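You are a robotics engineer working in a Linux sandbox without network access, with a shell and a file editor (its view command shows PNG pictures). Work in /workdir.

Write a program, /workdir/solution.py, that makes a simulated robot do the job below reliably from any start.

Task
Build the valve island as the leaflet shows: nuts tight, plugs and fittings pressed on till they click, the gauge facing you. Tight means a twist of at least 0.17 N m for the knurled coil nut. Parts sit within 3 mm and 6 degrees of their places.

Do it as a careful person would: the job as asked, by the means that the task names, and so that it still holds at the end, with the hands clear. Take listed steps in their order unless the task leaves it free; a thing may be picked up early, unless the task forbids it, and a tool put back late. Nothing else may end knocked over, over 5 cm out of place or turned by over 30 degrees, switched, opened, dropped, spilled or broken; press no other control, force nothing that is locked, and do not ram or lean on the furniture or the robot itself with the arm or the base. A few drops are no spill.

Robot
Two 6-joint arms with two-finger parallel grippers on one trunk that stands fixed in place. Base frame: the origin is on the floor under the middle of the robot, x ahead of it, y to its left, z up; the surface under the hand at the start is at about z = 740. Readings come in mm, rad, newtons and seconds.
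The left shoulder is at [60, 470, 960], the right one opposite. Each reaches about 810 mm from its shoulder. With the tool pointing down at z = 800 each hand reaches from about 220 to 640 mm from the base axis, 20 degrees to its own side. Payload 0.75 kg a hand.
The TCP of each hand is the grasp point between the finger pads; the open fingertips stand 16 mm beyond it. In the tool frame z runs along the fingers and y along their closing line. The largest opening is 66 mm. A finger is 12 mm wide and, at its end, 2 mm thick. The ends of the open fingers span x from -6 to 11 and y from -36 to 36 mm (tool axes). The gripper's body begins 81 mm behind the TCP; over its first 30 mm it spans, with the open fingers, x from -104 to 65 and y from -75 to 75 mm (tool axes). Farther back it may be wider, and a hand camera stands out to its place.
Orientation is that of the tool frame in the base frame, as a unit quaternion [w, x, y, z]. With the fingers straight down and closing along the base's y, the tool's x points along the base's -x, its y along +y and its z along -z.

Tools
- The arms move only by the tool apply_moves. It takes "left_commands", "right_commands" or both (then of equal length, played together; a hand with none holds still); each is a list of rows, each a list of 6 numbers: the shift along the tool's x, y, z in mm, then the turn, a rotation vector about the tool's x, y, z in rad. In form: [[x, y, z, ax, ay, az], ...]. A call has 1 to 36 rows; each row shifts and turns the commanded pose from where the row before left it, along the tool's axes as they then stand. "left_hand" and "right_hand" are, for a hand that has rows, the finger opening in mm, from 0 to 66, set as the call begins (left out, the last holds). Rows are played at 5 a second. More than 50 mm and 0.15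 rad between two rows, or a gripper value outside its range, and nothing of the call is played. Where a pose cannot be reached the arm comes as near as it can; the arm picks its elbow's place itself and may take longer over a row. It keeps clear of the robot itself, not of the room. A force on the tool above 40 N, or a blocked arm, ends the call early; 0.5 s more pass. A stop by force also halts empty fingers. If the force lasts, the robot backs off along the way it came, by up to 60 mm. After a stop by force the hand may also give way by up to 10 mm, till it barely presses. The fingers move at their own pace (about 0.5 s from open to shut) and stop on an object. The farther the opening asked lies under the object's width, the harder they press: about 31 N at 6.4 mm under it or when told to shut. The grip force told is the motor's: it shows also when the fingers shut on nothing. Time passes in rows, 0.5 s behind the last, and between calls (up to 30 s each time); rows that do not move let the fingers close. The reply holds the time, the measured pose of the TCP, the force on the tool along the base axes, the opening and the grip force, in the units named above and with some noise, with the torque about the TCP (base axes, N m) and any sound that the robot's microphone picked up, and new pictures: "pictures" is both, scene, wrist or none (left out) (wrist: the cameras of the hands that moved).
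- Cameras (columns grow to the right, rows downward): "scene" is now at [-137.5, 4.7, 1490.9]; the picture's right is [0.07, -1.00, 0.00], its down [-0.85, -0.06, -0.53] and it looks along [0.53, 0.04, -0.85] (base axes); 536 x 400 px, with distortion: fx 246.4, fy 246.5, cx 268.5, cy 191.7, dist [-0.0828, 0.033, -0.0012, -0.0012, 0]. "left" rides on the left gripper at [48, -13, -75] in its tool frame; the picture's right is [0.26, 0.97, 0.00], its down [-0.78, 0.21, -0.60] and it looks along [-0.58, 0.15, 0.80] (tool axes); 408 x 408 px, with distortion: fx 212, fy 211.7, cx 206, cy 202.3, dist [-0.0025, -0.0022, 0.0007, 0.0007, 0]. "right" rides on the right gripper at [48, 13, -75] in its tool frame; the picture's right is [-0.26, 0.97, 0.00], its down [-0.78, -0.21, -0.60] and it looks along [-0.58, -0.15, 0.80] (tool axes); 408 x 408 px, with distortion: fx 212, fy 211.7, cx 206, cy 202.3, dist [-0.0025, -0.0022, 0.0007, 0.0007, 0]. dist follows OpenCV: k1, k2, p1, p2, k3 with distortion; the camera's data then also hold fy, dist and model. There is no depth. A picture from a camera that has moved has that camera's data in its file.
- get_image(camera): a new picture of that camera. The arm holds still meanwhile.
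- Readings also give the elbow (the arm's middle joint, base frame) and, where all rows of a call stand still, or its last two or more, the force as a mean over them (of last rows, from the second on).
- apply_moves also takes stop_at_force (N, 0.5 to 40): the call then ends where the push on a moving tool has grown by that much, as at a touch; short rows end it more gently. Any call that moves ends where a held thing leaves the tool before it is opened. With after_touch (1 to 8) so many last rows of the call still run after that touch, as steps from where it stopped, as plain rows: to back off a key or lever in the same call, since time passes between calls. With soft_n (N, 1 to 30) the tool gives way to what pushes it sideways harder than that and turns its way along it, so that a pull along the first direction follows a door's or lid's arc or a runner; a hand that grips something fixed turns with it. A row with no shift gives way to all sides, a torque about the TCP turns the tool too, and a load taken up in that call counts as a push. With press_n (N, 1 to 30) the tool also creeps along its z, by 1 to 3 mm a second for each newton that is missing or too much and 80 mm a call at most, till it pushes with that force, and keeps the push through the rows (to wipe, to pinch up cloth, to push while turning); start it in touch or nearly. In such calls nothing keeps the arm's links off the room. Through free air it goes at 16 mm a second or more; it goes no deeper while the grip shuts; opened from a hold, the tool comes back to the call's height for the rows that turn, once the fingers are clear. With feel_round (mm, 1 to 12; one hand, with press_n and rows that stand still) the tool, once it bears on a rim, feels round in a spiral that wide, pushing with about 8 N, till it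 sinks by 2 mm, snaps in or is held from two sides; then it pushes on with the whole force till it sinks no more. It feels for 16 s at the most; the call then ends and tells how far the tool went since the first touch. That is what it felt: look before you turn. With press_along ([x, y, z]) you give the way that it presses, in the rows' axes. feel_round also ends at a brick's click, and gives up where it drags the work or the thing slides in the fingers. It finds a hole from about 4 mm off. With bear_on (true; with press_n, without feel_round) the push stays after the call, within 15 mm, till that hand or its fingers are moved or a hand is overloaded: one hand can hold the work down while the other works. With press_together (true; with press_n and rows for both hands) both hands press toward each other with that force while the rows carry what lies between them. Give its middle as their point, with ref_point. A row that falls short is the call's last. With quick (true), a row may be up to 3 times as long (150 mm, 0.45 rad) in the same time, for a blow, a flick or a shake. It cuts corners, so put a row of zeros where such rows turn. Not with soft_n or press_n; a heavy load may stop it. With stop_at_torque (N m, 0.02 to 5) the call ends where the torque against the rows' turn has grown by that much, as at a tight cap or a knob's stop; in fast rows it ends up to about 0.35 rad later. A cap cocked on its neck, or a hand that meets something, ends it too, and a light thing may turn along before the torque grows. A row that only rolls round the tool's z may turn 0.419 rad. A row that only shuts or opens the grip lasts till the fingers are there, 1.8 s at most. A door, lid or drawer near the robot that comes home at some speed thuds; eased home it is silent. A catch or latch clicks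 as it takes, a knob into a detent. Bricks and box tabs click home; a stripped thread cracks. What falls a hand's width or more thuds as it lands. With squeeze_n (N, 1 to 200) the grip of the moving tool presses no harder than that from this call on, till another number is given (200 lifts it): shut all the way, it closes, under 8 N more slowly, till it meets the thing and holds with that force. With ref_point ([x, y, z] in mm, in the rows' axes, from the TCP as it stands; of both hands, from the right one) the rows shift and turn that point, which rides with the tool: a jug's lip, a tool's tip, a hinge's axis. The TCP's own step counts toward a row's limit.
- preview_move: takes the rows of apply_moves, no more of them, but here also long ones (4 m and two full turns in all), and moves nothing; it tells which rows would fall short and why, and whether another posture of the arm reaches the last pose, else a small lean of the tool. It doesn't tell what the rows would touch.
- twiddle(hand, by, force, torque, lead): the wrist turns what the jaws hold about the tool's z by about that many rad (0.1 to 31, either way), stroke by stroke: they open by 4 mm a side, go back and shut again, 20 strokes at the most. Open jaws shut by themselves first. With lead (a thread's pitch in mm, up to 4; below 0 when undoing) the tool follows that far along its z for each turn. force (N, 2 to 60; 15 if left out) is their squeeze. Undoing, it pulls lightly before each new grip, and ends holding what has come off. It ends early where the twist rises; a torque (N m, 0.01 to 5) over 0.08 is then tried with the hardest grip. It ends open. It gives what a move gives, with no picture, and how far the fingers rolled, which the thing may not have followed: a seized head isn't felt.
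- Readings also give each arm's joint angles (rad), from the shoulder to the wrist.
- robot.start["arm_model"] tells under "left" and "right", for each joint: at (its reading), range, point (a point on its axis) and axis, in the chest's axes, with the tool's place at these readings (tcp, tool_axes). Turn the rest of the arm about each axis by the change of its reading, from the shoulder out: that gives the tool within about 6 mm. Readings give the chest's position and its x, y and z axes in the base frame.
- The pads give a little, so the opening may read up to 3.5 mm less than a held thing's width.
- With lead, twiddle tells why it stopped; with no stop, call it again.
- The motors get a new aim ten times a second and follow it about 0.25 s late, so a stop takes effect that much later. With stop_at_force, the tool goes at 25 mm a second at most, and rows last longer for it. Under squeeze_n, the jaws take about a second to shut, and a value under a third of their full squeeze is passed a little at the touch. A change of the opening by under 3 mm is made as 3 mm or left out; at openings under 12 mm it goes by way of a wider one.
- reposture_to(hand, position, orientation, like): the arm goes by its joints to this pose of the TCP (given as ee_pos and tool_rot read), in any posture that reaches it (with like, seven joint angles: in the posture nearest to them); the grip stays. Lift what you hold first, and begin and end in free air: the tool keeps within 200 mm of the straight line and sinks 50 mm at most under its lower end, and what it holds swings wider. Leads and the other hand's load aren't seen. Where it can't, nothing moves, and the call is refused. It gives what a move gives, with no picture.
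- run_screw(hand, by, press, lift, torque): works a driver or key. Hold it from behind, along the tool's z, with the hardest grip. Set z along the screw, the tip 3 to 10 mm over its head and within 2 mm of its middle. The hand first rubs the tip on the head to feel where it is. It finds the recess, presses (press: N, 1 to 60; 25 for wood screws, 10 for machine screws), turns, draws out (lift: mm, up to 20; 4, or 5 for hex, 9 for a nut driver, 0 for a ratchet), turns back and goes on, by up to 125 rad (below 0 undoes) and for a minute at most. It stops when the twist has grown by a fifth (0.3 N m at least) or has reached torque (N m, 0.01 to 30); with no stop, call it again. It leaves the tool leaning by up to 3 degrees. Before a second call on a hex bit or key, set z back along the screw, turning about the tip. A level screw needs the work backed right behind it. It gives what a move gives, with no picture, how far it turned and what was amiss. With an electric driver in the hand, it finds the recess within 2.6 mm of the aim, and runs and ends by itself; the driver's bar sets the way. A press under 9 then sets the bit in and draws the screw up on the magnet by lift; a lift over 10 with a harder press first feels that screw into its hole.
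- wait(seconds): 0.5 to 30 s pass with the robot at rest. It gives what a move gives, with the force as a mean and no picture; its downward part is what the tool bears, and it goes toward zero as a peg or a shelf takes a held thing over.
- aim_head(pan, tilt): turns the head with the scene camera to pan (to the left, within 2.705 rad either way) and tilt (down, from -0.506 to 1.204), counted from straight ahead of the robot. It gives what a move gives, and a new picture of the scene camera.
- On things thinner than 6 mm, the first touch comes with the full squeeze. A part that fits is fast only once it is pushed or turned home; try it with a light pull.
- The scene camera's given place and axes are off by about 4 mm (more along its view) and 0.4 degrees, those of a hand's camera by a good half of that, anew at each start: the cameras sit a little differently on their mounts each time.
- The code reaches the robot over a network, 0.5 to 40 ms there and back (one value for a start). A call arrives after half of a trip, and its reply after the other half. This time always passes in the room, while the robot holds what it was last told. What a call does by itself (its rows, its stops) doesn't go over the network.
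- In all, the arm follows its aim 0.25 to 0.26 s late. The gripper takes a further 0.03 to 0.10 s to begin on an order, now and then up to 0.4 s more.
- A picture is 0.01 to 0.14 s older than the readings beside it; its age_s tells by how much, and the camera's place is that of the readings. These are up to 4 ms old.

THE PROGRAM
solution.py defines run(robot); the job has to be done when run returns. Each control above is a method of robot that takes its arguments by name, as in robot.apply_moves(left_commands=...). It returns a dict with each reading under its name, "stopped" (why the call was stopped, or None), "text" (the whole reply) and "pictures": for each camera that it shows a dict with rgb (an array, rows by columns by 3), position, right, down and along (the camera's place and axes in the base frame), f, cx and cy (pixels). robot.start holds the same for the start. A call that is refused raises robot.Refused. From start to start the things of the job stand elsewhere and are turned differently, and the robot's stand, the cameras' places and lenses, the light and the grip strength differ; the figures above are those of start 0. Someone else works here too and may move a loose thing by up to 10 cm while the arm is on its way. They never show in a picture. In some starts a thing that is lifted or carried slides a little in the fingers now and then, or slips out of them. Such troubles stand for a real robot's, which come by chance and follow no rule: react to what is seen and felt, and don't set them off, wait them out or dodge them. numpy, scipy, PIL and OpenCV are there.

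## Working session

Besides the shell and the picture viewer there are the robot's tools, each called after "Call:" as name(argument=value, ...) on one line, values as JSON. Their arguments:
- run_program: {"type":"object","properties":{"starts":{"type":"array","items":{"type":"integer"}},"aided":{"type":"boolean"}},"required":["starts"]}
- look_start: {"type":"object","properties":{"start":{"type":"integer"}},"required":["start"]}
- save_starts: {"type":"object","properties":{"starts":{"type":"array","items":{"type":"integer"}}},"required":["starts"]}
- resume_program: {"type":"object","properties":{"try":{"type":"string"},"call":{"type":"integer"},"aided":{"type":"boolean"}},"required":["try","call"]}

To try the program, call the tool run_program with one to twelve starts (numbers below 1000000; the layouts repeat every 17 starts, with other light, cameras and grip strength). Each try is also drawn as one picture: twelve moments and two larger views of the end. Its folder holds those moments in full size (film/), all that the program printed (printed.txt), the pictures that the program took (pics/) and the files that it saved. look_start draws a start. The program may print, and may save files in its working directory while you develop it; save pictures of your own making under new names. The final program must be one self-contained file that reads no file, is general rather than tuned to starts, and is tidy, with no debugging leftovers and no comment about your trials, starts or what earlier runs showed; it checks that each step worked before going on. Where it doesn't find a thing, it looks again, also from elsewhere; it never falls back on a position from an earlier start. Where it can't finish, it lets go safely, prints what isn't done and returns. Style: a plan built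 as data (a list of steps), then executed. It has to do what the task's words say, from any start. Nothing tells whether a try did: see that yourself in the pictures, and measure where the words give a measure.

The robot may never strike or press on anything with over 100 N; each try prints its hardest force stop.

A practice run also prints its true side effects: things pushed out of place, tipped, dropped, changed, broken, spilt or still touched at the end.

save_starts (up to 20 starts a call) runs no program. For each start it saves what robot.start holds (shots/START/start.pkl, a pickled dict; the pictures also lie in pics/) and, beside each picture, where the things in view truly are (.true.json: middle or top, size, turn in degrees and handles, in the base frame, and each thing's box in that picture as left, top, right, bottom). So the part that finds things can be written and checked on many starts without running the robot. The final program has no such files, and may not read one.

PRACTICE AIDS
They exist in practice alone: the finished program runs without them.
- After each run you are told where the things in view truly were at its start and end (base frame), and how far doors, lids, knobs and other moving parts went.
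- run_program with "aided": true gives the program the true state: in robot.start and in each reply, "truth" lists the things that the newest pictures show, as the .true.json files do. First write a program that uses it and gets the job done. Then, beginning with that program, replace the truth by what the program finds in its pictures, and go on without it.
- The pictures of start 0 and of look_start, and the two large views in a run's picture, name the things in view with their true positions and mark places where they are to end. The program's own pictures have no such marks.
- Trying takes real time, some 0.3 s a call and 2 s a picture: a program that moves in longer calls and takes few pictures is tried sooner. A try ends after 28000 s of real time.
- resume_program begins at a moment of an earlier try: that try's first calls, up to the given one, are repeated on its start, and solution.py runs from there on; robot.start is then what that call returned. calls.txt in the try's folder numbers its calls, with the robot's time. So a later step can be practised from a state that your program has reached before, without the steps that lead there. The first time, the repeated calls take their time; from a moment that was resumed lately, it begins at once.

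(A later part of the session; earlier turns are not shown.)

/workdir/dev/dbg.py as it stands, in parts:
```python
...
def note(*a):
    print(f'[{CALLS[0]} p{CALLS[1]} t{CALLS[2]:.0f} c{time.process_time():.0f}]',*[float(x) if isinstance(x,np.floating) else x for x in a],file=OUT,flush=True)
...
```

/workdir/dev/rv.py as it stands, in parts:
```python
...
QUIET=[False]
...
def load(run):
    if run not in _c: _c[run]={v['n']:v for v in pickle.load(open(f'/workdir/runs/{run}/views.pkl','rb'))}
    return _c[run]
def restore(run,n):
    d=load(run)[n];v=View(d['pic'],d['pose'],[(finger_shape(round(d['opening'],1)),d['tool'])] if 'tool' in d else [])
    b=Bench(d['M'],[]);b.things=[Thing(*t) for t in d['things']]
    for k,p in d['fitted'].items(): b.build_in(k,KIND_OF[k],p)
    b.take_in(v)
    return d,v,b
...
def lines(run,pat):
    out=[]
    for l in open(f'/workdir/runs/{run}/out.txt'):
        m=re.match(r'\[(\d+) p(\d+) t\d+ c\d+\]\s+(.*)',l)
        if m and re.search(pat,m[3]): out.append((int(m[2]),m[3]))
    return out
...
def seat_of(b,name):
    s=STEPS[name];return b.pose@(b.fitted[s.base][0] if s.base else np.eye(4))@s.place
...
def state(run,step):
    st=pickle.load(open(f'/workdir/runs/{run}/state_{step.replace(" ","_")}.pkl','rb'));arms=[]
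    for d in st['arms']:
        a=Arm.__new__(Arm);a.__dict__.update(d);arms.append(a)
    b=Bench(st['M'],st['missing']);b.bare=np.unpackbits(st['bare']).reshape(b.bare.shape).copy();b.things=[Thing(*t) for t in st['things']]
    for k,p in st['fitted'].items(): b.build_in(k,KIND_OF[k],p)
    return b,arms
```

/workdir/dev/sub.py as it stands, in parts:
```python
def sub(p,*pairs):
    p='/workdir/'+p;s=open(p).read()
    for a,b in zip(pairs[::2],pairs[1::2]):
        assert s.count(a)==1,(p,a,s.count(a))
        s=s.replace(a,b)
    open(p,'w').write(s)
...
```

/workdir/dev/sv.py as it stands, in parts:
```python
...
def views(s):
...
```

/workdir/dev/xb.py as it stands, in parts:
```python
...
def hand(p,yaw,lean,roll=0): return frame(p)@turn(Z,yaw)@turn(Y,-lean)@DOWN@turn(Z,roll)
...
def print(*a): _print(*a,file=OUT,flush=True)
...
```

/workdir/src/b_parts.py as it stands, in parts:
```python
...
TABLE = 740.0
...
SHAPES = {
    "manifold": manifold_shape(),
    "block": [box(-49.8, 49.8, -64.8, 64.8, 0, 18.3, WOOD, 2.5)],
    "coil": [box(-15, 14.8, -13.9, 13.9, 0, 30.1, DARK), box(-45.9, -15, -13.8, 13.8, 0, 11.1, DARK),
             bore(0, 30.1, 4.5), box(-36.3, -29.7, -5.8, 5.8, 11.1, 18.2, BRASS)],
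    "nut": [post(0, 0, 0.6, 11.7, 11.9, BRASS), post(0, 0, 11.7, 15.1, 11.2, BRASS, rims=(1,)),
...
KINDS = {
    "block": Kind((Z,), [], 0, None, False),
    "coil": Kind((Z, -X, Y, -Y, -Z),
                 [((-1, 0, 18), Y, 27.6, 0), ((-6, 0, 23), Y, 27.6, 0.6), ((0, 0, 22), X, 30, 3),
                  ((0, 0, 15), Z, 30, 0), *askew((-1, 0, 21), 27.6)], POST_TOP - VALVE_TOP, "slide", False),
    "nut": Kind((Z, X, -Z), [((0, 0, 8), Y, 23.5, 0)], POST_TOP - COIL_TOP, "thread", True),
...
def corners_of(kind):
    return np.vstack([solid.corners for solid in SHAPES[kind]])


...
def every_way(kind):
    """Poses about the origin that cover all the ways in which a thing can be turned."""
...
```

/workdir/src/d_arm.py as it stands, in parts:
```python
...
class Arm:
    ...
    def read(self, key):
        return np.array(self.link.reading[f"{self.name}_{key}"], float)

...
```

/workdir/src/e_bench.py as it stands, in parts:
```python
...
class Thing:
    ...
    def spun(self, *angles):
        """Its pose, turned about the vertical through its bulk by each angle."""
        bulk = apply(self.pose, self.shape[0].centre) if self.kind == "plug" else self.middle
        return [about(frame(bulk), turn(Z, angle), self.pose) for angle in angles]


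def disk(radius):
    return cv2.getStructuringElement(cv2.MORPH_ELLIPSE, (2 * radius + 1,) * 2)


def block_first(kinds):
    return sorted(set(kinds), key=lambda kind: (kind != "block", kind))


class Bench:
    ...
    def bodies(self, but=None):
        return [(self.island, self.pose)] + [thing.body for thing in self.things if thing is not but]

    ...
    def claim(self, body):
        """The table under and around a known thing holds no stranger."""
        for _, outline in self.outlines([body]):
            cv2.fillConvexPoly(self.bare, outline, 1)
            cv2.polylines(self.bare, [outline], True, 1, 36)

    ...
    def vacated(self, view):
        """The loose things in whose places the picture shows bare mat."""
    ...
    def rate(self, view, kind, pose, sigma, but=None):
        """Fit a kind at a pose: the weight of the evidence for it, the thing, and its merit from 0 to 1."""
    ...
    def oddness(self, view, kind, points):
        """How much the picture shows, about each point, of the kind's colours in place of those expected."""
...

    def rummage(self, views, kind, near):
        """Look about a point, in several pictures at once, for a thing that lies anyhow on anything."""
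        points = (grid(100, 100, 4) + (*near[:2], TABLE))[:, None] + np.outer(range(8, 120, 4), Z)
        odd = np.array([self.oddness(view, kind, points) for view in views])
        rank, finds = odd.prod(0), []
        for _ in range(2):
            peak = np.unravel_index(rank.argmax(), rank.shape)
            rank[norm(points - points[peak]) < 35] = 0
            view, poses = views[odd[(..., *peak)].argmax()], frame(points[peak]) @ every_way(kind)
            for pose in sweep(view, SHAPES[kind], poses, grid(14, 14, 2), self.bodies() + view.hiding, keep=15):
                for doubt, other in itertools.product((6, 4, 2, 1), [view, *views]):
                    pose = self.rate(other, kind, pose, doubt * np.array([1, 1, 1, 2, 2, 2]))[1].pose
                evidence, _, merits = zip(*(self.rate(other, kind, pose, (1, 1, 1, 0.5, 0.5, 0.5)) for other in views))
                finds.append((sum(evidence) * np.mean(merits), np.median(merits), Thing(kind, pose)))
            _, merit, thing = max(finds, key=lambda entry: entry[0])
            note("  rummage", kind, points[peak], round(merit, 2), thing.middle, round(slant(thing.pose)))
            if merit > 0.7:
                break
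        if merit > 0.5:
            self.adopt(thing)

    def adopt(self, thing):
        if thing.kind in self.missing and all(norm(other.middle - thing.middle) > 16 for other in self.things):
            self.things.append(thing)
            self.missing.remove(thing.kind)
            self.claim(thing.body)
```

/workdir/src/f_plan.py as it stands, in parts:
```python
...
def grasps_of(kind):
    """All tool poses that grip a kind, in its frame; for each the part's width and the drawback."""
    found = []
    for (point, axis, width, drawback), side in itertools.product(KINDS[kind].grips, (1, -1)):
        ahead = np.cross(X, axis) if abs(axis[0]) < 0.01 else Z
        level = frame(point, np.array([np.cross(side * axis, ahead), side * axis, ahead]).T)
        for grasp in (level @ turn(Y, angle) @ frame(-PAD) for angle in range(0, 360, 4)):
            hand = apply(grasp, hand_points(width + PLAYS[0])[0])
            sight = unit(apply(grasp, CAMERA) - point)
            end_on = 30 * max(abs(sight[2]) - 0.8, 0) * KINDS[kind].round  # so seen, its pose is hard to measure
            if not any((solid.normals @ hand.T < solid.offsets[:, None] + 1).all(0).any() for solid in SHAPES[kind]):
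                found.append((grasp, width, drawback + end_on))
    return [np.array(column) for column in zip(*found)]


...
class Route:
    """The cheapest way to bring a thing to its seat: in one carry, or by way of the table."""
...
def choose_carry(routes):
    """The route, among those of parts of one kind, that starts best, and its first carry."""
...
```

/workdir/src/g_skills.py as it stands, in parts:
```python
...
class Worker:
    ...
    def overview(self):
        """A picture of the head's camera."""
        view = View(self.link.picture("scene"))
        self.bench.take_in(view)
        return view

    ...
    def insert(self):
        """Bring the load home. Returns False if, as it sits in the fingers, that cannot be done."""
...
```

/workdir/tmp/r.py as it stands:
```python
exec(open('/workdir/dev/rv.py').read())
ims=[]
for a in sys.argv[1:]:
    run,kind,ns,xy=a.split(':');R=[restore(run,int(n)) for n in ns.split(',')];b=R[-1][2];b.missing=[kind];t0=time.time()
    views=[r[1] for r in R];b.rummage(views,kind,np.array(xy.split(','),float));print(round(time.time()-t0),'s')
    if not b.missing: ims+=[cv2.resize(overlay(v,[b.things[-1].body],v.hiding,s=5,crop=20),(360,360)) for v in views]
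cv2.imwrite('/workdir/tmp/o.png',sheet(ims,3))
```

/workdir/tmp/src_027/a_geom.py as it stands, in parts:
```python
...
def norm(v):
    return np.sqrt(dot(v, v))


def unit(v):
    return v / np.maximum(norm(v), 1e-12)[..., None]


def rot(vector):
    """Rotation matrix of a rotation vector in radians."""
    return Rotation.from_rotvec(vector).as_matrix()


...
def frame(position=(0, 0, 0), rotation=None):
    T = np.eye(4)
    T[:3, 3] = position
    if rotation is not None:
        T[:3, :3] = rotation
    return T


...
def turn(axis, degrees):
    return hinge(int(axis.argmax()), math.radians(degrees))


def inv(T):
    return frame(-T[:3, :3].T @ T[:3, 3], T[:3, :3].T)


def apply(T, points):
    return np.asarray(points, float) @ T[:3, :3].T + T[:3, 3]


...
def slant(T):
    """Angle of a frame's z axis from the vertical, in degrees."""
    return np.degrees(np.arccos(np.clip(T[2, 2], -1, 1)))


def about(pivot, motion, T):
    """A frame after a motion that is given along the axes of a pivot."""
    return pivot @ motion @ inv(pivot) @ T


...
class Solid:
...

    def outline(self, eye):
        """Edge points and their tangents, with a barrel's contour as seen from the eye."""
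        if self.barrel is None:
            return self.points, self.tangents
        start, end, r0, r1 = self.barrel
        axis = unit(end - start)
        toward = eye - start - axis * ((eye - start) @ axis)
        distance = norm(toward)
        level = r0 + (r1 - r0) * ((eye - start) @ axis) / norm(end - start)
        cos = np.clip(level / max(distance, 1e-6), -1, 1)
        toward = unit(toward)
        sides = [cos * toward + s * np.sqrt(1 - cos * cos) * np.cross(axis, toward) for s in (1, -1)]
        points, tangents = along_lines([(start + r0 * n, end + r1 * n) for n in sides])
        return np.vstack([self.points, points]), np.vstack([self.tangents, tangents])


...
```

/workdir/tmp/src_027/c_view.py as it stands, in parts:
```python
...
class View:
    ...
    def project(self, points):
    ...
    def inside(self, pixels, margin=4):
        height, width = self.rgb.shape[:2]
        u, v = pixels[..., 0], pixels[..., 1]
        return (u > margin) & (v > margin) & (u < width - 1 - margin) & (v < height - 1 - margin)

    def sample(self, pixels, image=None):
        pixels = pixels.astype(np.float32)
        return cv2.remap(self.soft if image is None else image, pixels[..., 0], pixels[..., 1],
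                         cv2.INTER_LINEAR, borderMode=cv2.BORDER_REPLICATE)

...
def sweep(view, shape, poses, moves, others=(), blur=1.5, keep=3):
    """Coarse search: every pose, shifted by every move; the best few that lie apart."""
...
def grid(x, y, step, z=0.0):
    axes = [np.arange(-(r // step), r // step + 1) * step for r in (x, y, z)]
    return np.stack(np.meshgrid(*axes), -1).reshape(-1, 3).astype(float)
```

```bash
cd /workdir && sed -n 290,540p src/g_skills.py; cat dev/rv.py
```

```text
    def seat(self, step):
        return self.bench.pose @ (self.bench.fitted[step.base][0] if step.base else np.eye(4)) @ step.place

    def over(self, seat):
        """Where the load's foot is, from its seat."""
        return (inv(seat) @ self.arm.pose @ self.held)[:3, 3]

    def rock(self, seat, trim, heights, angle, push=0.0, phase=0.0, radius=0.0):
        """Move the load through some heights over its seat, while it wobbles about its foot by an angle
        and the foot feels round in a circle."""
        path, count = [], len(heights)
        for number, height in enumerate(heights, 1):
            swell, turned = min(1, number / 2, (count - number) / 2), 0.8 * number + phase
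            spoke = swell * np.array([math.cos(turned), math.sin(turned), 0.4 * math.sin(1.7 * turned)])
            foot = frame((*(trim + radius * spoke[:2]), height), rot(math.radians(angle) * spoke))
            path.append(self.arm.solve(seat @ foot @ inv(self.held)))
        self.arm.follow(path, push)

    def clicked(self):
        """Whether the step's part has snapped in, and not popped out again."""
        return re.findall("snap|pop", " ".join(["pop", *self.link.sounds]))[-1] == "snap"

    def lower(self, seat, trim, floor, efforts):
        """Bring the load down to a height over its seat, or till it clicks. Returns whether it got there."""
        mouth, stuck, rounds = KINDS[self.load.kind].mouth, 0, 0
        aim = self.over(seat)[2]
        while (height := self.over(seat)[2]) > floor and not self.clicked():
            if stuck == len(efforts):
                return False
            outside = height > mouth - 1.5
            if outside and not stuck:
                trim -= 0.4 * self.over(seat)[:2]
            (push, angle), radius = efforts[stuck], min(0.8 * stuck, 3) * outside
            start, aim, rounds = aim, max(aim - 5, height - (2 if stuck else 6), -2), rounds + 1
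            heights = np.linspace(start, aim, 2 if height > mouth + 6 else 11)[1:]
            self.rock(seat, trim, heights, angle, push, 2 * rounds, radius)
            stuck = stuck + 1 if height - self.over(seat)[2] < 1 else 0
            note("   low", self.over(seat), trim, stuck, push, self.arm.read("ft_force"), self.arm.opening, self.link.sounds)
        return True

    def withdraw(self, seat):
        """Lift the load off its post or out of its port."""
        seat = seat @ turn(Z, heading(inv(seat) @ self.arm.pose @ self.held))
        height, clear = self.over(seat)[2], KINDS[self.load.kind].mouth + 10
        if height < clear:
            self.rock(seat, self.over(seat)[:2], np.linspace(height, clear, int((clear - height) / 2) + 4)[1:], 1.2)

    def insert(self):
        """Bring the load home. Returns False if, as it sits in the fingers, that cannot be done."""
        arm, kind, width = self.arm, KINDS[self.load.kind], round(self.width)
        carry = self.route.carry_on(arm, self.held, width, home=True)
        if not np.isfinite(carry.cost):
            return False
        seat = carry.goal
        self.travel(arm, shift(z=kind.mouth + 28) @ seat @ inv(self.held))
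        for attempt in range(4):
            self.sight()
            if not self.route.allows(arm, inv(self.held), width, seat):
                return False
            if attempt == 0:
                arm.go(shift(z=kind.mouth + 10) @ seat @ inv(self.held), 6)
            elif getattr(self, kind.joint)(seat, np.zeros(2)):
                return True
            else:
                self.withdraw(seat)
        raise Trouble(f"the {self.load.kind} does not go on")

    def slide(self, seat, trim):
        for _ in range(3):
            if not self.lower(seat, trim, 0.8, EASING) and self.over(seat)[2] > 3:
                return False
            self.sight()
            if self.over(seat)[2] < 1.8:
                return True
        return False

    def thread(self, seat, trim):
        """Set a nut on its post and give it its first turn."""
        mouth = KINDS["nut"].mouth
        if not self.lower(seat, trim, mouth - 2.4, GENTLE[:5]) and self.over(seat)[2] > mouth - 1.5:
            return False
        place = shift(*self.over(seat) - (0, 0, 1))
        self.arm.follow([self.arm.solve(seat @ place @ turn(Z, -a) @ inv(self.held)) for a in range(0, 41, 5)], push=3)
        return True

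    def snap(self, seat, trim):
        self.lower(seat, trim, 3.0, GENTLE)
        if not self.clicked() and self.over(seat)[2] < 5:
            self.lower(seat, trim, -4, PRESSING)
        return self.clicked()

    def confirm(self, step, search=0.0):
        """Check a part on the island by eye, in doubt from a second side as well. If it is home, it
        belongs to the island from now on."""
        kind, seat = KINDS[step.kind], self.seat(step)
        threaded = kind.joint == "thread"
        highest = {"slide": 2.0, "thread": kind.mouth - 1.4, "snap": 3.5 if self.clicked() else -np.inf}[kind.joint]
        loose = None
        for side in range(2):
            if side:
                self.travel(*Terrain(self.bench.heights()).vantage([self.arm], apply(seat, middle_of(step.kind)), 170, 45), 66)
            offset = self.inspect(step, kind.mouth - 3 if threaded else search, max(search, 4))
            if offset is None:
                continue
            spin = 0 if kind.round else heading(offset)
            if norm(offset[:2, 3]) < 2.5 and offset[2, 3] < highest and slant(offset) < 5 and abs(spin) < 5:
                place = shift(z=offset[2, 3] * threaded) @ turn(Z, spin * (step.kind == "coil"))
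                self.bench.build_in(step.name, step.kind, inv(self.bench.pose) @ seat @ place)
                self.bench.missing.remove(step.kind)
                return True
            loose = Thing(step.kind, seat @ offset)
        if loose:
            self.bench.adopt(loose)
        return False

    # -- the steps

    def fit(self, step):
        """Fetch a part, by way of the table if need be, and put it on."""
        thing = None
        for _ in range(6):
            if not self.load:
                self.take(step.kind, self.seat(step), thing)
            thing = self.load
            if self.insert():
                break
            self.put_down()
        else:
            raise Trouble(f"no grasp brings the {step.name} home")
        self.let_go()
        self.bench.lose(thing)
        if not self.confirm(step):
            raise Trouble(f"the {step.name} is not home")

    def nut_height(self, step, expected):
        """Measure how far a nut stands above its seat. One that is off its thread is to be fitted anew."""
        bench, offset = self.bench, self.inspect(step, expected, 3)
        if offset is None or norm(offset[:2, 3]) > 3 or offset[2, 3] > KINDS["nut"].mouth - 1:
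            self.rise(25)
            del bench.fitted[step.name]
            bench.missing.append(step.kind)
            if not self.confirm(step, 6):
                raise Trouble(f"the {step.name} is not on its thread")
            raise Trouble(f"the {step.name} is hard to see")
        bench.build_in(step.name, step.kind, inv(bench.pose) @ self.seat(step) @ shift(z=max(offset[2, 3], 0)))
        return offset[2, 3]

    def tighten(self, step):
        """Turn a nut down stroke by stroke, till it sits on its coil and twice meets the twist asked for."""
        if step.name not in self.bench.fitted:
            self.fit(step)
        seat, opening = self.seat(step), NUT_WIDTH + PLAYS[0]
        height = (inv(seat) @ self.bench.pose @ self.bench.fitted[step.name][0])[2, 3]
        with self.bench.without(step.name):
            terrain = Terrain(self.bench.heights())
        arm, grasp, azimuths = terrain.stroke(self.arms, frame(apply(seat, (0, 0, NUT_GRIP))), NUT_WIDTH)
        sink = PITCH * np.ptp(azimuths) / 360
        note("tighten", arm.name, azimuths[[0, -1]], slant(grasp))

        def at(azimuth, lift=0.0):
            return frame(apply(seat, (0, 0, NUT_GRIP + max(height, 0) + lift))) @ turn(Z, azimuth) @ grasp

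        def stroke():
            """Grip, turn, open and go back. Returns whether the twist ended the turn."""
            if norm(miss := arm.miss(at(azimuths[0]))) > 3.2:
                arm.close_in(at(azimuths[0]), miss / 2)
            note("   at", arm.miss(at(azimuths[0])))
            arm.grip(0)
            if not NUT_WIDTH - 6 < arm.opening < NUT_WIDTH + 1:
                arm.grip(opening)
                raise Trouble(f"the fingers have missed the {step.name}")
            free = arm.follow([arm.solve(at(a)) for a in azimuths[1:]], stop_at_torque=TIGHT)
            reached = azimuths[np.argmin([gap(arm.pose, at(a))[1] for a in azimuths])]
            note("   stroke", round(height, 2), free, reached, arm.opening)
            if not free:
                arm.grip(opening)
                arm.anchor()
            arm.follow([arm.aim] * 2 + [arm.solve(at(a)) for a in azimuths[::-1] if a >= reached], opening=opening)
            return not free

        self.travel(arm, at(azimuths[0], 25), opening)
        height = self.nut_height(step, height)
        arm.go(at(azimuths[0]), 5)
        firm = idle = 0
        while firm < 2:
            before, count = height, 0
            while count < 5 and firm < 2:
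                firm, count = firm + 1 if stroke() else 0, count + 1
                height -= sink * (not firm)
            height = self.nut_height(step, max(height, 0))
            idle = idle + 1 if before - height < 0.3 * count * sink else 0
            if idle > 1 and firm < 2:
                raise Trouble(f"the {step.name} does not get tight")
        if height > 1.2:
            raise Trouble(f"the {step.name} binds before it is down")
        self.bench.build_in(step.name, step.kind, inv(self.bench.pose) @ seat)
        self.rise(25)

    def recover(self, step):
        """After a mishap: get the hand free and empty. Returns whether the part turns out to be home."""
        arm, thing, seat = self.arm, self.load, self.seat(step)
        if arm is None:
            return False
        at_seat = thing and norm(self.over(seat)[:2]) < 12 and self.over(seat)[2] < KINDS[thing.kind].mouth + 35
        if self.holding:
            if at_seat:
                self.withdraw(seat)
            self.rise(15)
            self.put_down()
            return False
        if thing:
            thing.pose, self.load = arm.pose @ self.held, None
            self.bench.lose(thing)
            arm.grip(self.width + PLAYS[1])
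        elif step.action == "tighten":
            arm.grip(max(arm.opening, NUT_WIDTH + PLAYS[0]))
        self.rise(HOVER)
        return at_seat and self.confirm(step, KINDS[thing.kind].mouth / 2)

    def carry_out(self, step):
        """Do a step, and after each mishap do it again."""
        self.link.sounds.clear()
        for attempt in range(ATTEMPTS):
            note("STEP", step.action, step.name, attempt)
            try:
                return getattr(self, step.action)(step)
            except Trouble as trouble:
                note("TROUBLE", trouble)
                last = trouble
            for _ in range(3):
                with contextlib.suppress(Trouble):
                    if self.recover(step) and step.action == "fit":
                        return None
                    break
        raise Trouble(f"{step.action} {step.name}: {last}")

    def retire(self):
        """Leave whatever is still held on what lies under it, and take the hands clear."""
        with contextlib.suppress(Trouble):
            if self.load:
                depth = apply(self.arm.pose @ self.held, corners_of(self.load.kind))[:, 2].min() - TABLE
                with contextlib.suppress(Trouble):
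                    self.arm.go(shift(z=-depth) @ self.arm.pose, 4, stop_at_force=10)
                self.let_go()
            self.park()
exec(open('/workdir/dev/sv.py').read())
import os
QUIET=[False]
def note(*a):
    if not QUIET[0]: print(*a)
DEG=np.array([1,1,1,57.3,57.3,57.3])
KIND_OF={s.name:s.kind for s in leaflet()}
_c={}
def load(run):
    if run not in _c: _c[run]={v['n']:v for v in pickle.load(open(f'/workdir/runs/{run}/views.pkl','rb'))}
    return _c[run]
def restore(run,n):
    d=load(run)[n];v=View(d['pic'],d['pose'],[(finger_shape(round(d['opening'],1)),d['tool'])] if 'tool' in d else [])
    b=Bench(d['M'],[]);b.things=[Thing(*t) for t in d['things']]
    for k,p in d['fitted'].items(): b.build_in(k,KIND_OF[k],p)
    b.take_in(v)
    return d,v,b
def nearest(d,b):
    return min(b.things,key=lambda t:norm((t.middle-apply(d['tool'],PAD))[:2]))
import re
def lines(run,pat):
    out=[]
    for l in open(f'/workdir/runs/{run}/out.txt'):
        m=re.match(r'\[(\d+) p(\d+) t\d+ c\d+\]\s+(.*)',l)
        if m and re.search(pat,m[3]): out.append((int(m[2]),m[3]))
    return out
STEPS={s.name:s for s in leaflet()}
def seat_of(b,name):
    s=STEPS[name];return b.pose@(b.fitted[s.base][0] if s.base else np.eye(4))@s.place
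def reg(v,b,others=()):
    s=fit(v,b.island,b.pose,(3,3,3,1.5,1.5,1.5),[*v.hiding,*others],(7,5,4,3,2,2,2),frame(apply(v.pose,(0,0,130))))
    v.pose=b.pose@inv(s.pose)@v.pose
    return s
def state(run,step):
    st=pickle.load(open(f'/workdir/runs/{run}/state_{step.replace(" ","_")}.pkl','rb'));arms=[]
    for d in st['arms']:
        a=Arm.__new__(Arm);a.__dict__.update(d);arms.append(a)
    b=Bench(st['M'],st['missing']);b.bare=np.unpackbits(st['bare']).reshape(b.bare.shape).copy();b.things=[Thing(*t) for t in st['things']]
    for k,p in st['fitted'].items(): b.build_in(k,KIND_OF[k],p)
    return b,arms
```

```bash
cd /workdir && python tmp/r.py 027_start14:gauge:110,113,116:650,-270 && cat dev/lib.py | head -60; cat dev/build.py; ls runs/027_start14 | head -40
```

```text
  rummage gauge [ 654. -250.  780.] 0.96 [ 649.9  -249.63  768.3 ] 29
14 s
import sys,json,pickle,glob,time
sys.path.insert(0,'/workdir/dev')
for f in sorted(glob.glob('/workdir/src/[a-z]_*.py')):
    exec(compile(open(f).read(),f,'exec'))
np.set_printoptions(precision=2,suppress=True,linewidth=200)
from util import loadpic,sheet
def overlay(view,bodies,others=(),s=3,crop=None,flip=True,label=''):
    im=cv2.resize(view.rgb.astype('u1')[...,::-1],None,fx=s,fy=s,interpolation=cv2.INTER_CUBIC)
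    allp=[]
    for k,(shape,pose) in enumerate(bodies):
        pts,tan,ex,_=visible_edges(view,shape,pose,list(others)+[b for j,b in enumerate(bodies) if j!=k])
        if not len(pts): continue
        px=view.project(apply(pose,pts)); allp.append(px)
        for (u,v),e in zip(px,ex):
            cv2.circle(im,(int(((u+.5)*s-.5)*16),int(((v+.5)*s-.5)*16)),12,(0,0,255) if np.abs(e).sum()>0 else (255,0,255),-1,cv2.LINE_AA,4)
    if crop is not None and allp:
        a=np.vstack(allp);lo=np.maximum(a.min(0)-crop,0)*s;hi=(a.max(0)+crop)*s
        im=im[int(lo[1]):int(hi[1]),int(lo[0]):int(hi[0])]
    if flip and view.rgb.shape[0]==view.rgb.shape[1]: im=im[::-1,::-1]
    im=im.copy()
    cv2.putText(im,label,(3,14),0,0.5,(255,0,0),1)
    return im
import sys,glob,re
# build.py [final | NAME=value ...]: concatenates src/*.py (and the dev harness) into solution.py
s=''.join(open(f).read() for f in sorted(glob.glob('/workdir/src/[a-z]_*.py')))
if sys.argv[1:]==['final']:
    s=re.sub(r'^ *note\(.*\n','',s,flags=re.M)
else:
    s+='\n\n'+open('/workdir/dev/dbg.py').read()
    for a in sys.argv[1:]:
        if '=' in a: k,v=a.split('=');s+=f'{k}={v!r}\n'
        else: s+=open(a).read()
compile(s,'solution.py','exec')
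open('/workdir/solution.py','w').write(s)
calls.txt
film
film.png
log.pkl
out.txt
pics
printed.txt
solution.py
state_fit_blue_coil.pkl
state_fit_blue_nut.pkl
state_fit_blue_plug.pkl
state_fit_blue_valve.pkl
state_fit_front_left_silencer.pkl
state_fit_front_right_elbow.pkl
state_fit_green_coil.pkl
state_fit_green_nut.pkl
state_fit_green_plug.pkl
state_fit_green_valve.pkl
state_fit_rear_left_silencer.pkl
state_fit_rear_right_gauge.pkl
state_fit_red_coil.pkl
state_fit_red_nut.pkl
state_fit_red_plug.pkl
state_fit_red_valve.pkl
state_tighten_blue_nut.pkl
state_tighten_green_nut.pkl
state_tighten_red_nut.pkl
views.pkl
```

View /workdir/tmp/o.png

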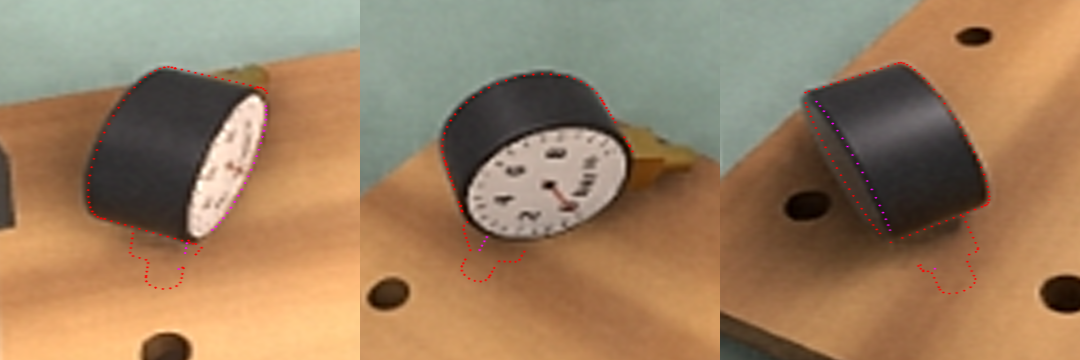

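```bash
cd /workdir && cat dev/sub.py && python - <<'EOF'
import sys;sys.path.insert(0,'/workdir/dev')
s=open('/workdir/src/e_bench.py').read()
a=s.index('    def rummage(self');b=s.index('    def adopt(self')
new='''    def sunk(self, thing):
        """Whether a thing would reach into the table or into something known."""
        corners = apply(thing.pose, corners_of(thing.kind))
        return corners[:, 2].min() < TABLE - 5 or any(
            solid.holds(apply(inv(pose), corners), -4) for shape, pose in self.bodies() for solid in shape)

    def weigh(self, views, kind, pose, doubts):
        """As rate, but on several pictures in turn, with less doubt (mm) in each round."""
        for doubt, view in itertools.product(doubts, views):
            pose = self.rate(view, kind, pose, doubt * np.array([1, 1, 1, 2, 2, 2]))[1].pose
        evidence, _, merits = zip(*(self.rate(view, kind, pose, (1, 1, 1, 0.5, 0.5, 0.5)) for view in views))
        return sum(evidence) * np.mean(merits), Thing(kind, pose), np.median(merits)

    def rummage(self, views, kind, near):
        """Look about a point, in several pictures at once, for a thing that lies anyhow on anything."""
        points = (grid(100, 100, 4) + (*near[:2], TABLE))[:, None] + np.outer(range(8, 120, 4), Z)
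        odd = np.array([self.oddness(view, kind, points) for view in views])
        rank, finds = odd.prod(0), []
        for _ in range(2):
            peak = np.unravel_index(rank.argmax(), rank.shape)
            rank[norm(points - points[peak]) < 35] = 0
            view, poses = views[odd[(..., *peak)].argmax()], frame(points[peak]) @ every_way(kind)
            starts = sweep(view, SHAPES[kind], poses, grid(14, 14, 2), self.bodies() + view.hiding, keep=15)
            fits = [self.weigh([view, *views], kind, pose, (6, 4, 2, 1)) for pose in starts]
            for _, thing, _ in sorted(fits, key=lambda entry: -entry[0])[:1]:
                fits += [self.weigh(views, kind, pose, (2,)) for pose in thing.rolled()]
            finds += [entry for entry in fits if not self.sunk(entry[1])]
            _, thing, merit = max(finds, key=lambda entry: entry[0], default=(0, None, 0.0))
            note("  rummage", kind, points[peak], round(merit, 2), thing and (thing.middle, round(slant(thing.pose))))
            if merit > 0.7:
                break
        if merit > 0.5:
            self.adopt(thing)

'''
s=s[:a]+new+s[b:]
s=s.replace('''        return [about(frame(bulk), turn(Z, angle), self.pose) for angle in angles]
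''','''        return [about(frame(bulk), turn(Z, angle), self.pose) for angle in angles]

    def rolled(self):
        """Its poses that differ only by a roll of its round bulk."""
        if KINDS[self.kind].round or not self.shape[0].barrel:
            return []
        start, end = self.shape[0].barrel[:2]
        return [self.pose @ frame(start, rot(unit(end - start) * angle)) @ frame(-start)
                for angle in np.radians(range(10, 360, 10))]
''')
open('/workdir/src/e_bench.py','w').write(s)
s=open('/workdir/src/a_geom.py').read()
s=s.replace('''    def outline(self, eye):''','''    def holds(self, points, margin):
        """Whether any of the points lies inside, or within the margin."""
        return (points @ self.normals.T < self.offsets + margin).all(1).any()

    def outline(self, eye):''')
open('/workdir/src/a_geom.py','w').write(s)
s=open('/workdir/src/f_plan.py').read()
s=s.replace('''if not any((solid.normals @ hand.T < solid.offsets[:, None] + 1).all(0).any() for solid in SHAPES[kind]):''','''if not any(solid.holds(hand, 1) for solid in SHAPES[kind]):''')
open('/workdir/src/f_plan.py','w').write(s)
EOF
python tmp/r.py 027_start14:gauge:110,113,116:650,-270 "027_start11:green valve:21,22,24:450,30"
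```

```text
def sub(p,*pairs):
    p='/workdir/'+p;s=open(p).read()
    for a,b in zip(pairs[::2],pairs[1::2]):
        assert s.count(a)==1,(p,a,s.count(a))
        s=s.replace(a,b)
    open(p,'w').write(s)
def between(p,a,b,new):
    p='/workdir/'+p;s=open(p).read();i=s.index(a);j=s.index(b,i) if b else len(s)
    open(p,'w').write(s[:i]+new+s[j:])
  rummage gauge [ 654. -250.  780.] 0.86 (array([ 663.83, -255.48,  773.14]), 67)
17 s
  rummage green valve [442.  14. 772.] 0.86 (array([446.78,  20.  , 761.55]), 18)
18 s
```

View /workdir/tmp/o.png

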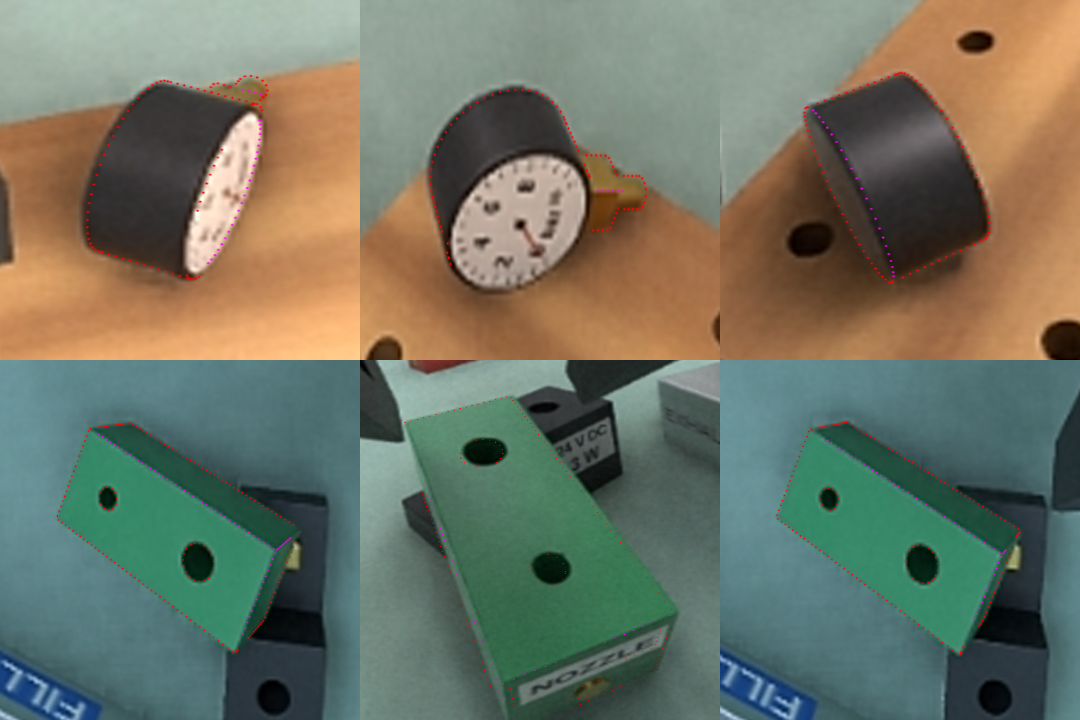

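```bash
cd /workdir && cat > tmp/g.py <<'EOF'
exec(open('/workdir/dev/rv.py').read())
R=[restore('027_start14',n) for n in (110,113,116)];b=R[-1][2];b.missing=['gauge'];b.rummage([r[1] for r in R],'gauge',np.array([650,-270.]))
g=b.things[-1];B,arms=state('027_start14','fit rear right gauge')
B.things=[t for t in B.things if t.kind!='gauge']+[g];B.claim(g.body)
print([(t.kind,t.pose[:3,3]) for t in B.things]);print(g.pose)
r,c=choose_carry([Route(B,arms,g,seat_of(B,'rear right gauge'))])
print(c.cost,c.arm.name,c.home,c.width,'\n',c.start@c.grasp,'\n',c.goal,'\n',c.goal@c.grasp)
EOF
python tmp/g.py
cat > tmp/vac.py <<'EOF'
exec(open('/workdir/dev/rv.py').read())
QUIET[0]=True
for run in sys.argv[1:]:
    tk=[n for n,l in lines(run,'^take ')]
    L=load(run);cnt=0
    for n in L:
        if n-1 in tk:
            d,v,b=restore(run,n);cnt+=1
            for t in b.vacated(v): print(run,n,t.kind,t.pose[:3,3])
    print(run,cnt,'views',flush=True)
EOF
(python tmp/vac.py $(cd runs; ls -d 025_* 026_start[4-7]) > tmp/v1.txt &  python tmp/vac.py $(cd runs; ls -d 027_*) > tmp/v2.txt; wait); cat tmp/v1.txt tmp/v2.txt
```

```text
  rummage gauge [ 654. -250.  780.] 0.86 (array([ 663.83, -255.48,  773.14]), 67)
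[('block', array([ 648.96, -274.97,  741.41])), ('gauge', array([ 690.46, -266.71,  760.74]))]
[[   0.41   -0.35   -0.84  690.46]
 [   0.91    0.19    0.36 -266.71]
 [   0.03   -0.92    0.39  760.74]
 [   0.      0.      0.      1.  ]]
1.281151850359171 right True 19.0 
 [[  -0.81    0.41    0.42  652.25]
 [   0.38    0.91   -0.16 -250.73]
 [  -0.45    0.03   -0.89  790.44]
 [   0.      0.      0.      1.  ]] 
 [[   1.     -0.02   -0.    613.6 ]
 [   0.02    1.      0.   -162.26]
 [   0.     -0.      1.    768.21]
 [   0.      0.      0.      1.  ]] 
 [[  -0.01    1.     -0.01  613.81]
 [   0.77    0.02    0.64 -173.21]
 [   0.64    0.     -0.77  817.98]
 [   0.      0.      0.      1.  ]]
025_start0 21 views
025_start1 24 red valve [375.21  70.85 739.92]
025_start1 21 views
025_start2 17 green valve [397.17 194.73 739.62]
025_start2 22 views
025_start3 25 views
026_start4 21 views
026_start5 86 plug [ 415.45 -262.85  739.66]
026_start5 22 views
026_start6 21 views
026_start7 24 red valve [505.39 221.4  739.36]
026_start7 22 views
027_start11 17 coil [534.57 124.08 739.34]
027_start11 10 views
027_start12 80 nut [ 448.91 -288.89  739.71]
027_start12 30 views
027_start13 24 red valve [512.05 233.99 739.15]
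027_start13 22 views
027_start14 21 views
027_start15 21 views
027_start16 24 views
027_start17 21 views
027_start18 24 views
```

```bash
cd /workdir && for r in 025_start0 025_start1 025_start2 025_start3 026_start5 026_start7 027_start11 027_start12 027_start13 027_start14 027_start15 027_start16 027_start17 027_start18; do echo $r; grep -h "TROUBLE" runs/$r/out.txt | head -3; done
cat > tmp/vac2.py <<'EOF'
exec(open('/workdir/dev/rv.py').read())
QUIET[0]=True
import glob,os
for run in sys.argv[1:]:
    L=load(run);n=min(k for k in L if L[k]['arm']=='scene');d,v,b=restore(run,n)
    B,arms=state(run,'fit blue valve');b.things=B.things
    fr=[]
    for thing in b.things:
        bulk = thing.shape[0]
        pixels = v.project(apply(thing.pose, 0.7 * bulk.corners + 0.3 * bulk.centre))
        fr.append((round(float((v.inside(pixels) & v.sample(pixels[None], np.uint8(v.plain))[0]).mean()),2),thing.kind))
    print(run,sorted(fr)[::-1][:4])
EOF
python tmp/vac2.py $(cd runs; ls -d 025_* 026_* 027_*)
```

```text
025_start0
025_start1
[148 p24 t251 c18] TROUBLE the red valve is not where it was
025_start2
[94 p17 t159 c13] TROUBLE the green valve is not where it was
[598 p70 t1135 c34] TROUBLE the fingers have missed the green nut
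[618 p71 t1177 c35] TROUBLE the fingers have missed the green nut
025_start3
[178 p26 t300 c17] TROUBLE the right arm was stopped: stopped in row 7 (right hand): the held thing left the tool; the commanded pose is now the measured one
[644 p76 t1214 c49] TROUBLE the fingers have missed the green nut
026_start5
[573 p68 t1110 c33] TROUBLE the fingers have missed the green nut
[594 p69 t1162 c34] TROUBLE the fingers have missed the green nut
[769 p86 t1530 c41] TROUBLE the plug is not where it was
026_start7
[149 p24 t258 c17] TROUBLE the red valve is not where it was
[578 p69 t1128 c34] TROUBLE the fingers have missed the green nut
027_start11
[111 p19 t186 c15] TROUBLE the green valve is not where it was
[127 p22 t222 c19] TROUBLE the green valve is not where it was
[142 p25 t248 c21] TROUBLE the green valve is not where it was
027_start12
[482 p67 t784 c34] TROUBLE the nut does not go on
[656 p80 t1169 c38] TROUBLE the nut is not where it was
[801 p94 t1507 c44] TROUBLE the nut is not where it was
027_start13
[150 p24 t249 c17] TROUBLE the red valve is not where it was
027_start14
[975 p108 t1795 c46] TROUBLE the right arm was stopped in row 6 (right hand): the held thing left the tool; the commanded pose is now the measured one
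[1013 p117 t1849 c52] TROUBLE no gauge is to be seen
[1050 p126 t1901 c57] TROUBLE no gauge is to be seen
027_start15
027_start16
[408 p57 t684 c28] TROUBLE the nut does not go on
027_start17
027_start18
[213 p31 t349 c20] TROUBLE the left arm was stopped in row 6 (left hand): the held thing left the tool; the commanded pose is now the measured one
025_start0 [(0.25, 'plug'), (0.12, 'plug'), (0.12, 'coil'), (0.0, 'silencer')]
025_start1 [(0.38, 'plug'), (0.25, 'plug'), (0.12, 'coil'), (0.12, 'coil')]
025_start2 [(0.25, 'plug'), (0.25, 'plug'), (0.12, 'coil'), (0.0, 'silencer')]
025_start3 [(0.12, 'plug'), (0.12, 'plug'), (0.12, 'plug'), (0.12, 'coil')]
026_start10 [(0.38, 'plug'), (0.25, 'plug'), (0.12, 'plug'), (0.12, 'coil')]
026_start4 [(0.25, 'coil'), (0.25, 'coil'), (0.12, 'plug'), (0.12, 'plug')]
026_start5 [(0.38, 'plug'), (0.25, 'coil'), (0.12, 'plug'), (0.12, 'coil')]
026_start6 [(0.25, 'plug'), (0.12, 'plug'), (0.12, 'plug'), (0.12, 'elbow')]
026_start7 [(0.25, 'plug'), (0.12, 'plug'), (0.12, 'plug'), (0.03, 'gauge')]
026_start8 [(0.05, 'elbow'), (0.0, 'silencer'), (0.0, 'silencer'), (0.0, 'red valve')]
026_start9 [(0.38, 'plug'), (0.15, 'elbow'), (0.12, 'plug'), (0.12, 'coil')]
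027_start11 [(0.38, 'plug'), (0.25, 'plug'), (0.25, 'plug'), (0.25, 'coil')]
027_start12 [(0.38, 'plug'), (0.38, 'plug'), (0.25, 'coil'), (0.0, 'silencer')]
027_start13 [(0.25, 'plug'), (0.25, 'coil'), (0.12, 'plug'), (0.12, 'plug')]
027_start14 [(0.25, 'plug'), (0.25, 'plug'), (0.25, 'plug'), (0.12, 'coil')]
027_start15 [(0.25, 'plug'), (0.12, 'plug'), (0.0, 'silencer'), (0.0, 'silencer')]
027_start16 [(0.12, 'plug'), (0.12, 'plug'), (0.12, 'plug'), (0.12, 'coil')]
027_start17 [(0.38, 'plug'), (0.38, 'plug'), (0.25, 'coil'), (0.12, 'plug')]
027_start18 [(0.38, 'plug'), (0.38, 'plug'), (0.38, 'plug'), (0.25, 'coil')]
```

```bash
cd /workdir && python dev/build.py
```

```text
(no output)
```

Call:
run_program(starts=[11,14,12])

```text
start 11: the program ran to its end; ended at 92 s after 56 calls; force stops 0; side effects: none; picture: runs/028_start11/film.png
truly, at the start (base frame, mm): blue valve middle [377.0, 0.0, 753.0], turned -126.0 degrees; solenoid coil middle [626.0, 259.0, 755.0], turned -74.0 degrees; green valve middle [388.0, 159.0, 753.0], turned -90.0 degrees; solenoid coil middle [675.0, 186.0, 755.0], turned -82.0 degrees; red valve middle [508.0, 243.0, 753.0], turned -78.0 degrees; solenoid coil middle [536.0, 123.0, 755.0], turned -64.0 degrees; knurled coil nut middle [368.0, -164.0, 748.0], turned 51.0 degrees; coil plug middle [468.0, -203.0, 754.0], turned -73.0 degrees; knurled coil nut middle [385.0, -288.0, 748.0], turned 60.0 degrees; coil plug middle [516.0, -300.0, 754.0], turned -116.0 degrees; knurled coil nut middle [446.0, -373.0, 748.0], turned 94.0 degrees; coil plug middle [489.0, -246.0, 754.0], turned -88.0 degrees; bronze silencer middle [592.0, -262.0, 770.0], turned -70.0 degrees; bronze silencer middle [617.0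, -328.0, 770.0], turned -70.0 degrees; stem elbow middle [647.0, -249.0, 765.0], turned -70.0 degrees; pressure gauge middle [669.0, -308.0, 778.0], turned -70.0 degrees
truly, at the end (base frame, mm): blue valve middle [377.0, 0.0, 753.0], turned -126.0 degrees; solenoid coil middle [626.0, 259.0, 755.0], turned -74.0 degrees; green valve middle [388.0, 159.0, 753.0], turned -90.0 degrees; solenoid coil middle [675.0, 186.0, 755.0], turned -82.0 degrees; red valve middle [508.0, 243.0, 753.0], turned -78.0 degrees; solenoid coil middle [536.0, 123.0, 755.0], turned -64.0 degrees; knurled coil nut middle [368.0, -164.0, 748.0], turned 51.0 degrees; coil plug middle [468.0, -203.0, 754.0], turned -73.0 degrees; knurled coil nut middle [385.0, -288.0, 748.0], turned 60.0 degrees; coil plug middle [516.0, -300.0, 754.0], turned -116.0 degrees; knurled coil nut middle [446.0, -373.0, 748.0], turned 94.0 degrees; coil plug middle [489.0, -246.0, 754.0], turned -88.0 degrees; bronze silencer middle [592.0, -262.0, 770.0], turned -70.0 degrees; bronze silencer middle [617.0, -328.0, 770.0], turned -70.0 degrees; stem elbow middle [647.0, -249.0, 765.0], turned -70.0 degrees; pressure gauge middle [669.0, -308.0, 778.0], turned -70.0 degrees
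CRASH

start 14: the program ran to its end; ended at 92 s after 56 calls; force stops 0; side effects: none; picture: runs/028_start14/film.png
truly, at the start (base frame, mm): blue valve middle [418.0, 67.0, 753.0], turned -52.0 degrees; solenoid coil middle [587.0, 266.0, 755.0], turned -87.0 degrees; green valve middle [367.0, 199.0, 753.0], turned -87.0 degrees; solenoid coil middle [628.0, 196.0, 755.0], turned -103.0 degrees; red valve middle [486.0, 139.0, 753.0], turned -99.0 degrees; solenoid coil middle [626.0, 115.0, 755.0], turned -111.0 degrees; knurled coil nut middle [356.0, -133.0, 748.0], turned 94.0 degrees; coil plug middle [492.0, -215.0, 754.0], turned -95.0 degrees; knurled coil nut middle [475.0, -260.0, 748.0], turned 93.0 degrees; coil plug middle [465.0, -318.0, 754.0], turned -90.0 degrees; knurled coil nut middle [398.0, -270.0, 748.0], turned 108.0 degrees; coil plug middle [524.0, -298.0, 754.0], turned -74.0 degrees; bronze silencer middle [604.0, -240.0, 770.0], turned -82.0 degrees; bronze silencer middle [614.0, -309.0, 770.0], turned -82.0 degrees; stem elbow middle [660.0, -239.0, 765.0], turned -82.0 degrees; pressure gauge middle [669.0, -301.0, 778.0], turned -82.0 degrees
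truly, at the end (base frame, mm): blue valve middle [418.0, 67.0, 753.0], turned -52.0 degrees; solenoid coil middle [587.0, 266.0, 755.0], turned -87.0 degrees; green valve middle [367.0, 199.0, 753.0], turned -87.0 degrees; solenoid coil middle [628.0, 196.0, 755.0], turned -103.0 degrees; red valve middle [486.0, 139.0, 753.0], turned -99.0 degrees; solenoid coil middle [626.0, 115.0, 755.0], turned -111.0 degrees; knurled coil nut middle [356.0, -133.0, 748.0], turned 94.0 degrees; coil plug middle [492.0, -215.0, 754.0], turned -95.0 degrees; knurled coil nut middle [475.0, -260.0, 748.0], turned 93.0 degrees; coil plug middle [465.0, -318.0, 754.0], turned -90.0 degrees; knurled coil nut middle [398.0, -270.0, 748.0], turned 108.0 degrees; coil plug middle [524.0, -298.0, 754.0], turned -74.0 degrees; bronze silencer middle [604.0, -240.0, 770.0], turned -82.0 degrees; bronze silencer middle [614.0, -309.0, 770.0], turned -82.0 degrees; stem elbow middle [660.0, -239.0, 765.0], turned -82.0 degrees; pressure gauge middle [669.0, -301.0, 778.0], turned -82.0 degrees
CRASH

start 12: the program ran to its end; ended at 90 s after 55 calls; force stops 0; side effects: none; picture: runs/028_start12/film.png
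truly, at the start (base frame, mm): blue valve middle [427.0, 125.0, 753.0], turned -123.0 degrees; solenoid coil middle [588.0, 290.0, 755.0], turned -103.0 degrees; green valve middle [408.0, 252.0, 753.0], turned -122.0 degrees; solenoid coil middle [516.0, 142.0, 755.0], turned -97.0 degrees; red valve middle [503.0, 202.0, 753.0], turned -116.0 degrees; solenoid coil middle [596.0, 132.0, 755.0], turned -90.0 degrees; knurled coil nut middle [443.0, -189.0, 748.0], turned 67.0 degrees; coil plug middle [431.0, -108.0, 754.0], turned -82.0 degrees; knurled coil nut middle [385.0, -254.0, 748.0], turned 102.0 degrees; coil plug middle [517.0, -275.0, 754.0], turned -116.0 degrees; knurled coil nut middle [445.0, -281.0, 748.0], turned 88.0 degrees; coil plug middle [482.0, -355.0, 754.0], turned -89.0 degrees; bronze silencer middle [629.0, -264.0, 770.0], turned -99.0 degrees; bronze silencer middle [618.0, -333.0, 770.0], turned -99.0 degrees; stem elbow middle [683.0, -279.0, 765.0], turned -99.0 degrees; pressure gauge middle [674.0, -342.0, 778.0], turned -99.0 degrees
truly, at the end (base frame, mm): blue valve middle [427.0, 125.0, 753.0], turned -123.0 degrees; solenoid coil middle [588.0, 290.0, 755.0], turned -103.0 degrees; green valve middle [408.0, 252.0, 753.0], turned -122.0 degrees; solenoid coil middle [516.0, 142.0, 755.0], turned -97.0 degrees; red valve middle [503.0, 202.0, 753.0], turned -116.0 degrees; solenoid coil middle [596.0, 132.0, 755.0], turned -90.0 degrees; knurled coil nut middle [443.0, -189.0, 748.0], turned 67.0 degrees; coil plug middle [431.0, -108.0, 754.0], turned -82.0 degrees; knurled coil nut middle [385.0, -254.0, 748.0], turned 102.0 degrees; coil plug middle [517.0, -275.0, 754.0], turned -116.0 degrees; knurled coil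 nut middle [445.0, -281.0, 748.0], turned 88.0 degrees; coil plug middle [482.0, -355.0, 754.0], turned -89.0 degrees; bronze silencer middle [629.0, -264.0, 770.0], turned -99.0 degrees; bronze silencer middle [618.0, -333.0, 770.0], turned -99.0 degrees; stem elbow middle [683.0, -279.0, 765.0], turned -99.0 degrees; pressure gauge middle [674.0, -342.0, 778.0], turned -99.0 degrees
CRASH
```

```bash
cd /workdir && tail -30 runs/028_start11/out.txt
```

```text
[49 p11 t71 c10]   match coil 0.96 (array([674.38, 182.16, 739.79]), 7, 0)
[49 p11 t71 c10] survey: missing []
[49 p11 t71 c10] ===== fit blue valve
[49 p11 t71 c10] STEP fit blue valve 0
[49 p11 t71 c10] take blue valve left 7.8 [373.86 -13.24 739.71] [-15.   0.  19.] True
[56 p12 t92 c11]   match blue valve 0.97 (array([374.04, -16.21, 740.76]), -36, 0)
[56 p12 t92 c11] Traceback (most recent call last):
  File "solution.py", line 2060, in run
    try: (_resumed if RESUME else _run)(robot)
         ~~~~~~~~~~~~~~~~~~~~~~~~~~~~~~^^^^^^^
  File "solution.py", line 1980, in run
    worker.carry_out(plan[0])
    ~~~~~~~~~~~~~~~~^^^^^^^^^
  File "solution.py", line 2030, in _carried
    return _carry(self,step)
  File "solution.py", line 1933, in carry_out
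    return getattr(self, step.action)(step)
           ~~~~~~~~~~~~~~~~~~~~~~~~~~^^^^^^
  File "solution.py", line 1830, in fit
    self.take(step.kind, self.seat(step), thing)
    ~~~~~~~~~^^^^^^^^^^^^^^^^^^^^^^^^^^^^^^^^^^^
  File "solution.py", line 1643, in take
    self.review(thing)
    ~~~~~~~~~~~^^^^^^^
  File "solution.py", line 1582, in review
    gone = [thing] * (merit < 0.55) + bench.vacated(view) + bench.vacated(self.overview())
           ~~~~~~~~^~~~~~~~~~~~~~~~
TypeError: can't multiply sequence by non-int of type 'numpy.bool'

[56 p12 t92 c11] END
```

```bash
cd /workdir && python - <<'EOF'
exec(open('dev/sub.py').read())
sub('src/g_skills.py','gone = [thing] * (merit < 0.55) + bench.vacated(view) + bench.vacated(self.overview())','gone = ([thing] if merit < 0.55 else []) + bench.vacated(view) + bench.vacated(self.overview())')
EOF
python dev/build.py
```

```text
(no output)
```

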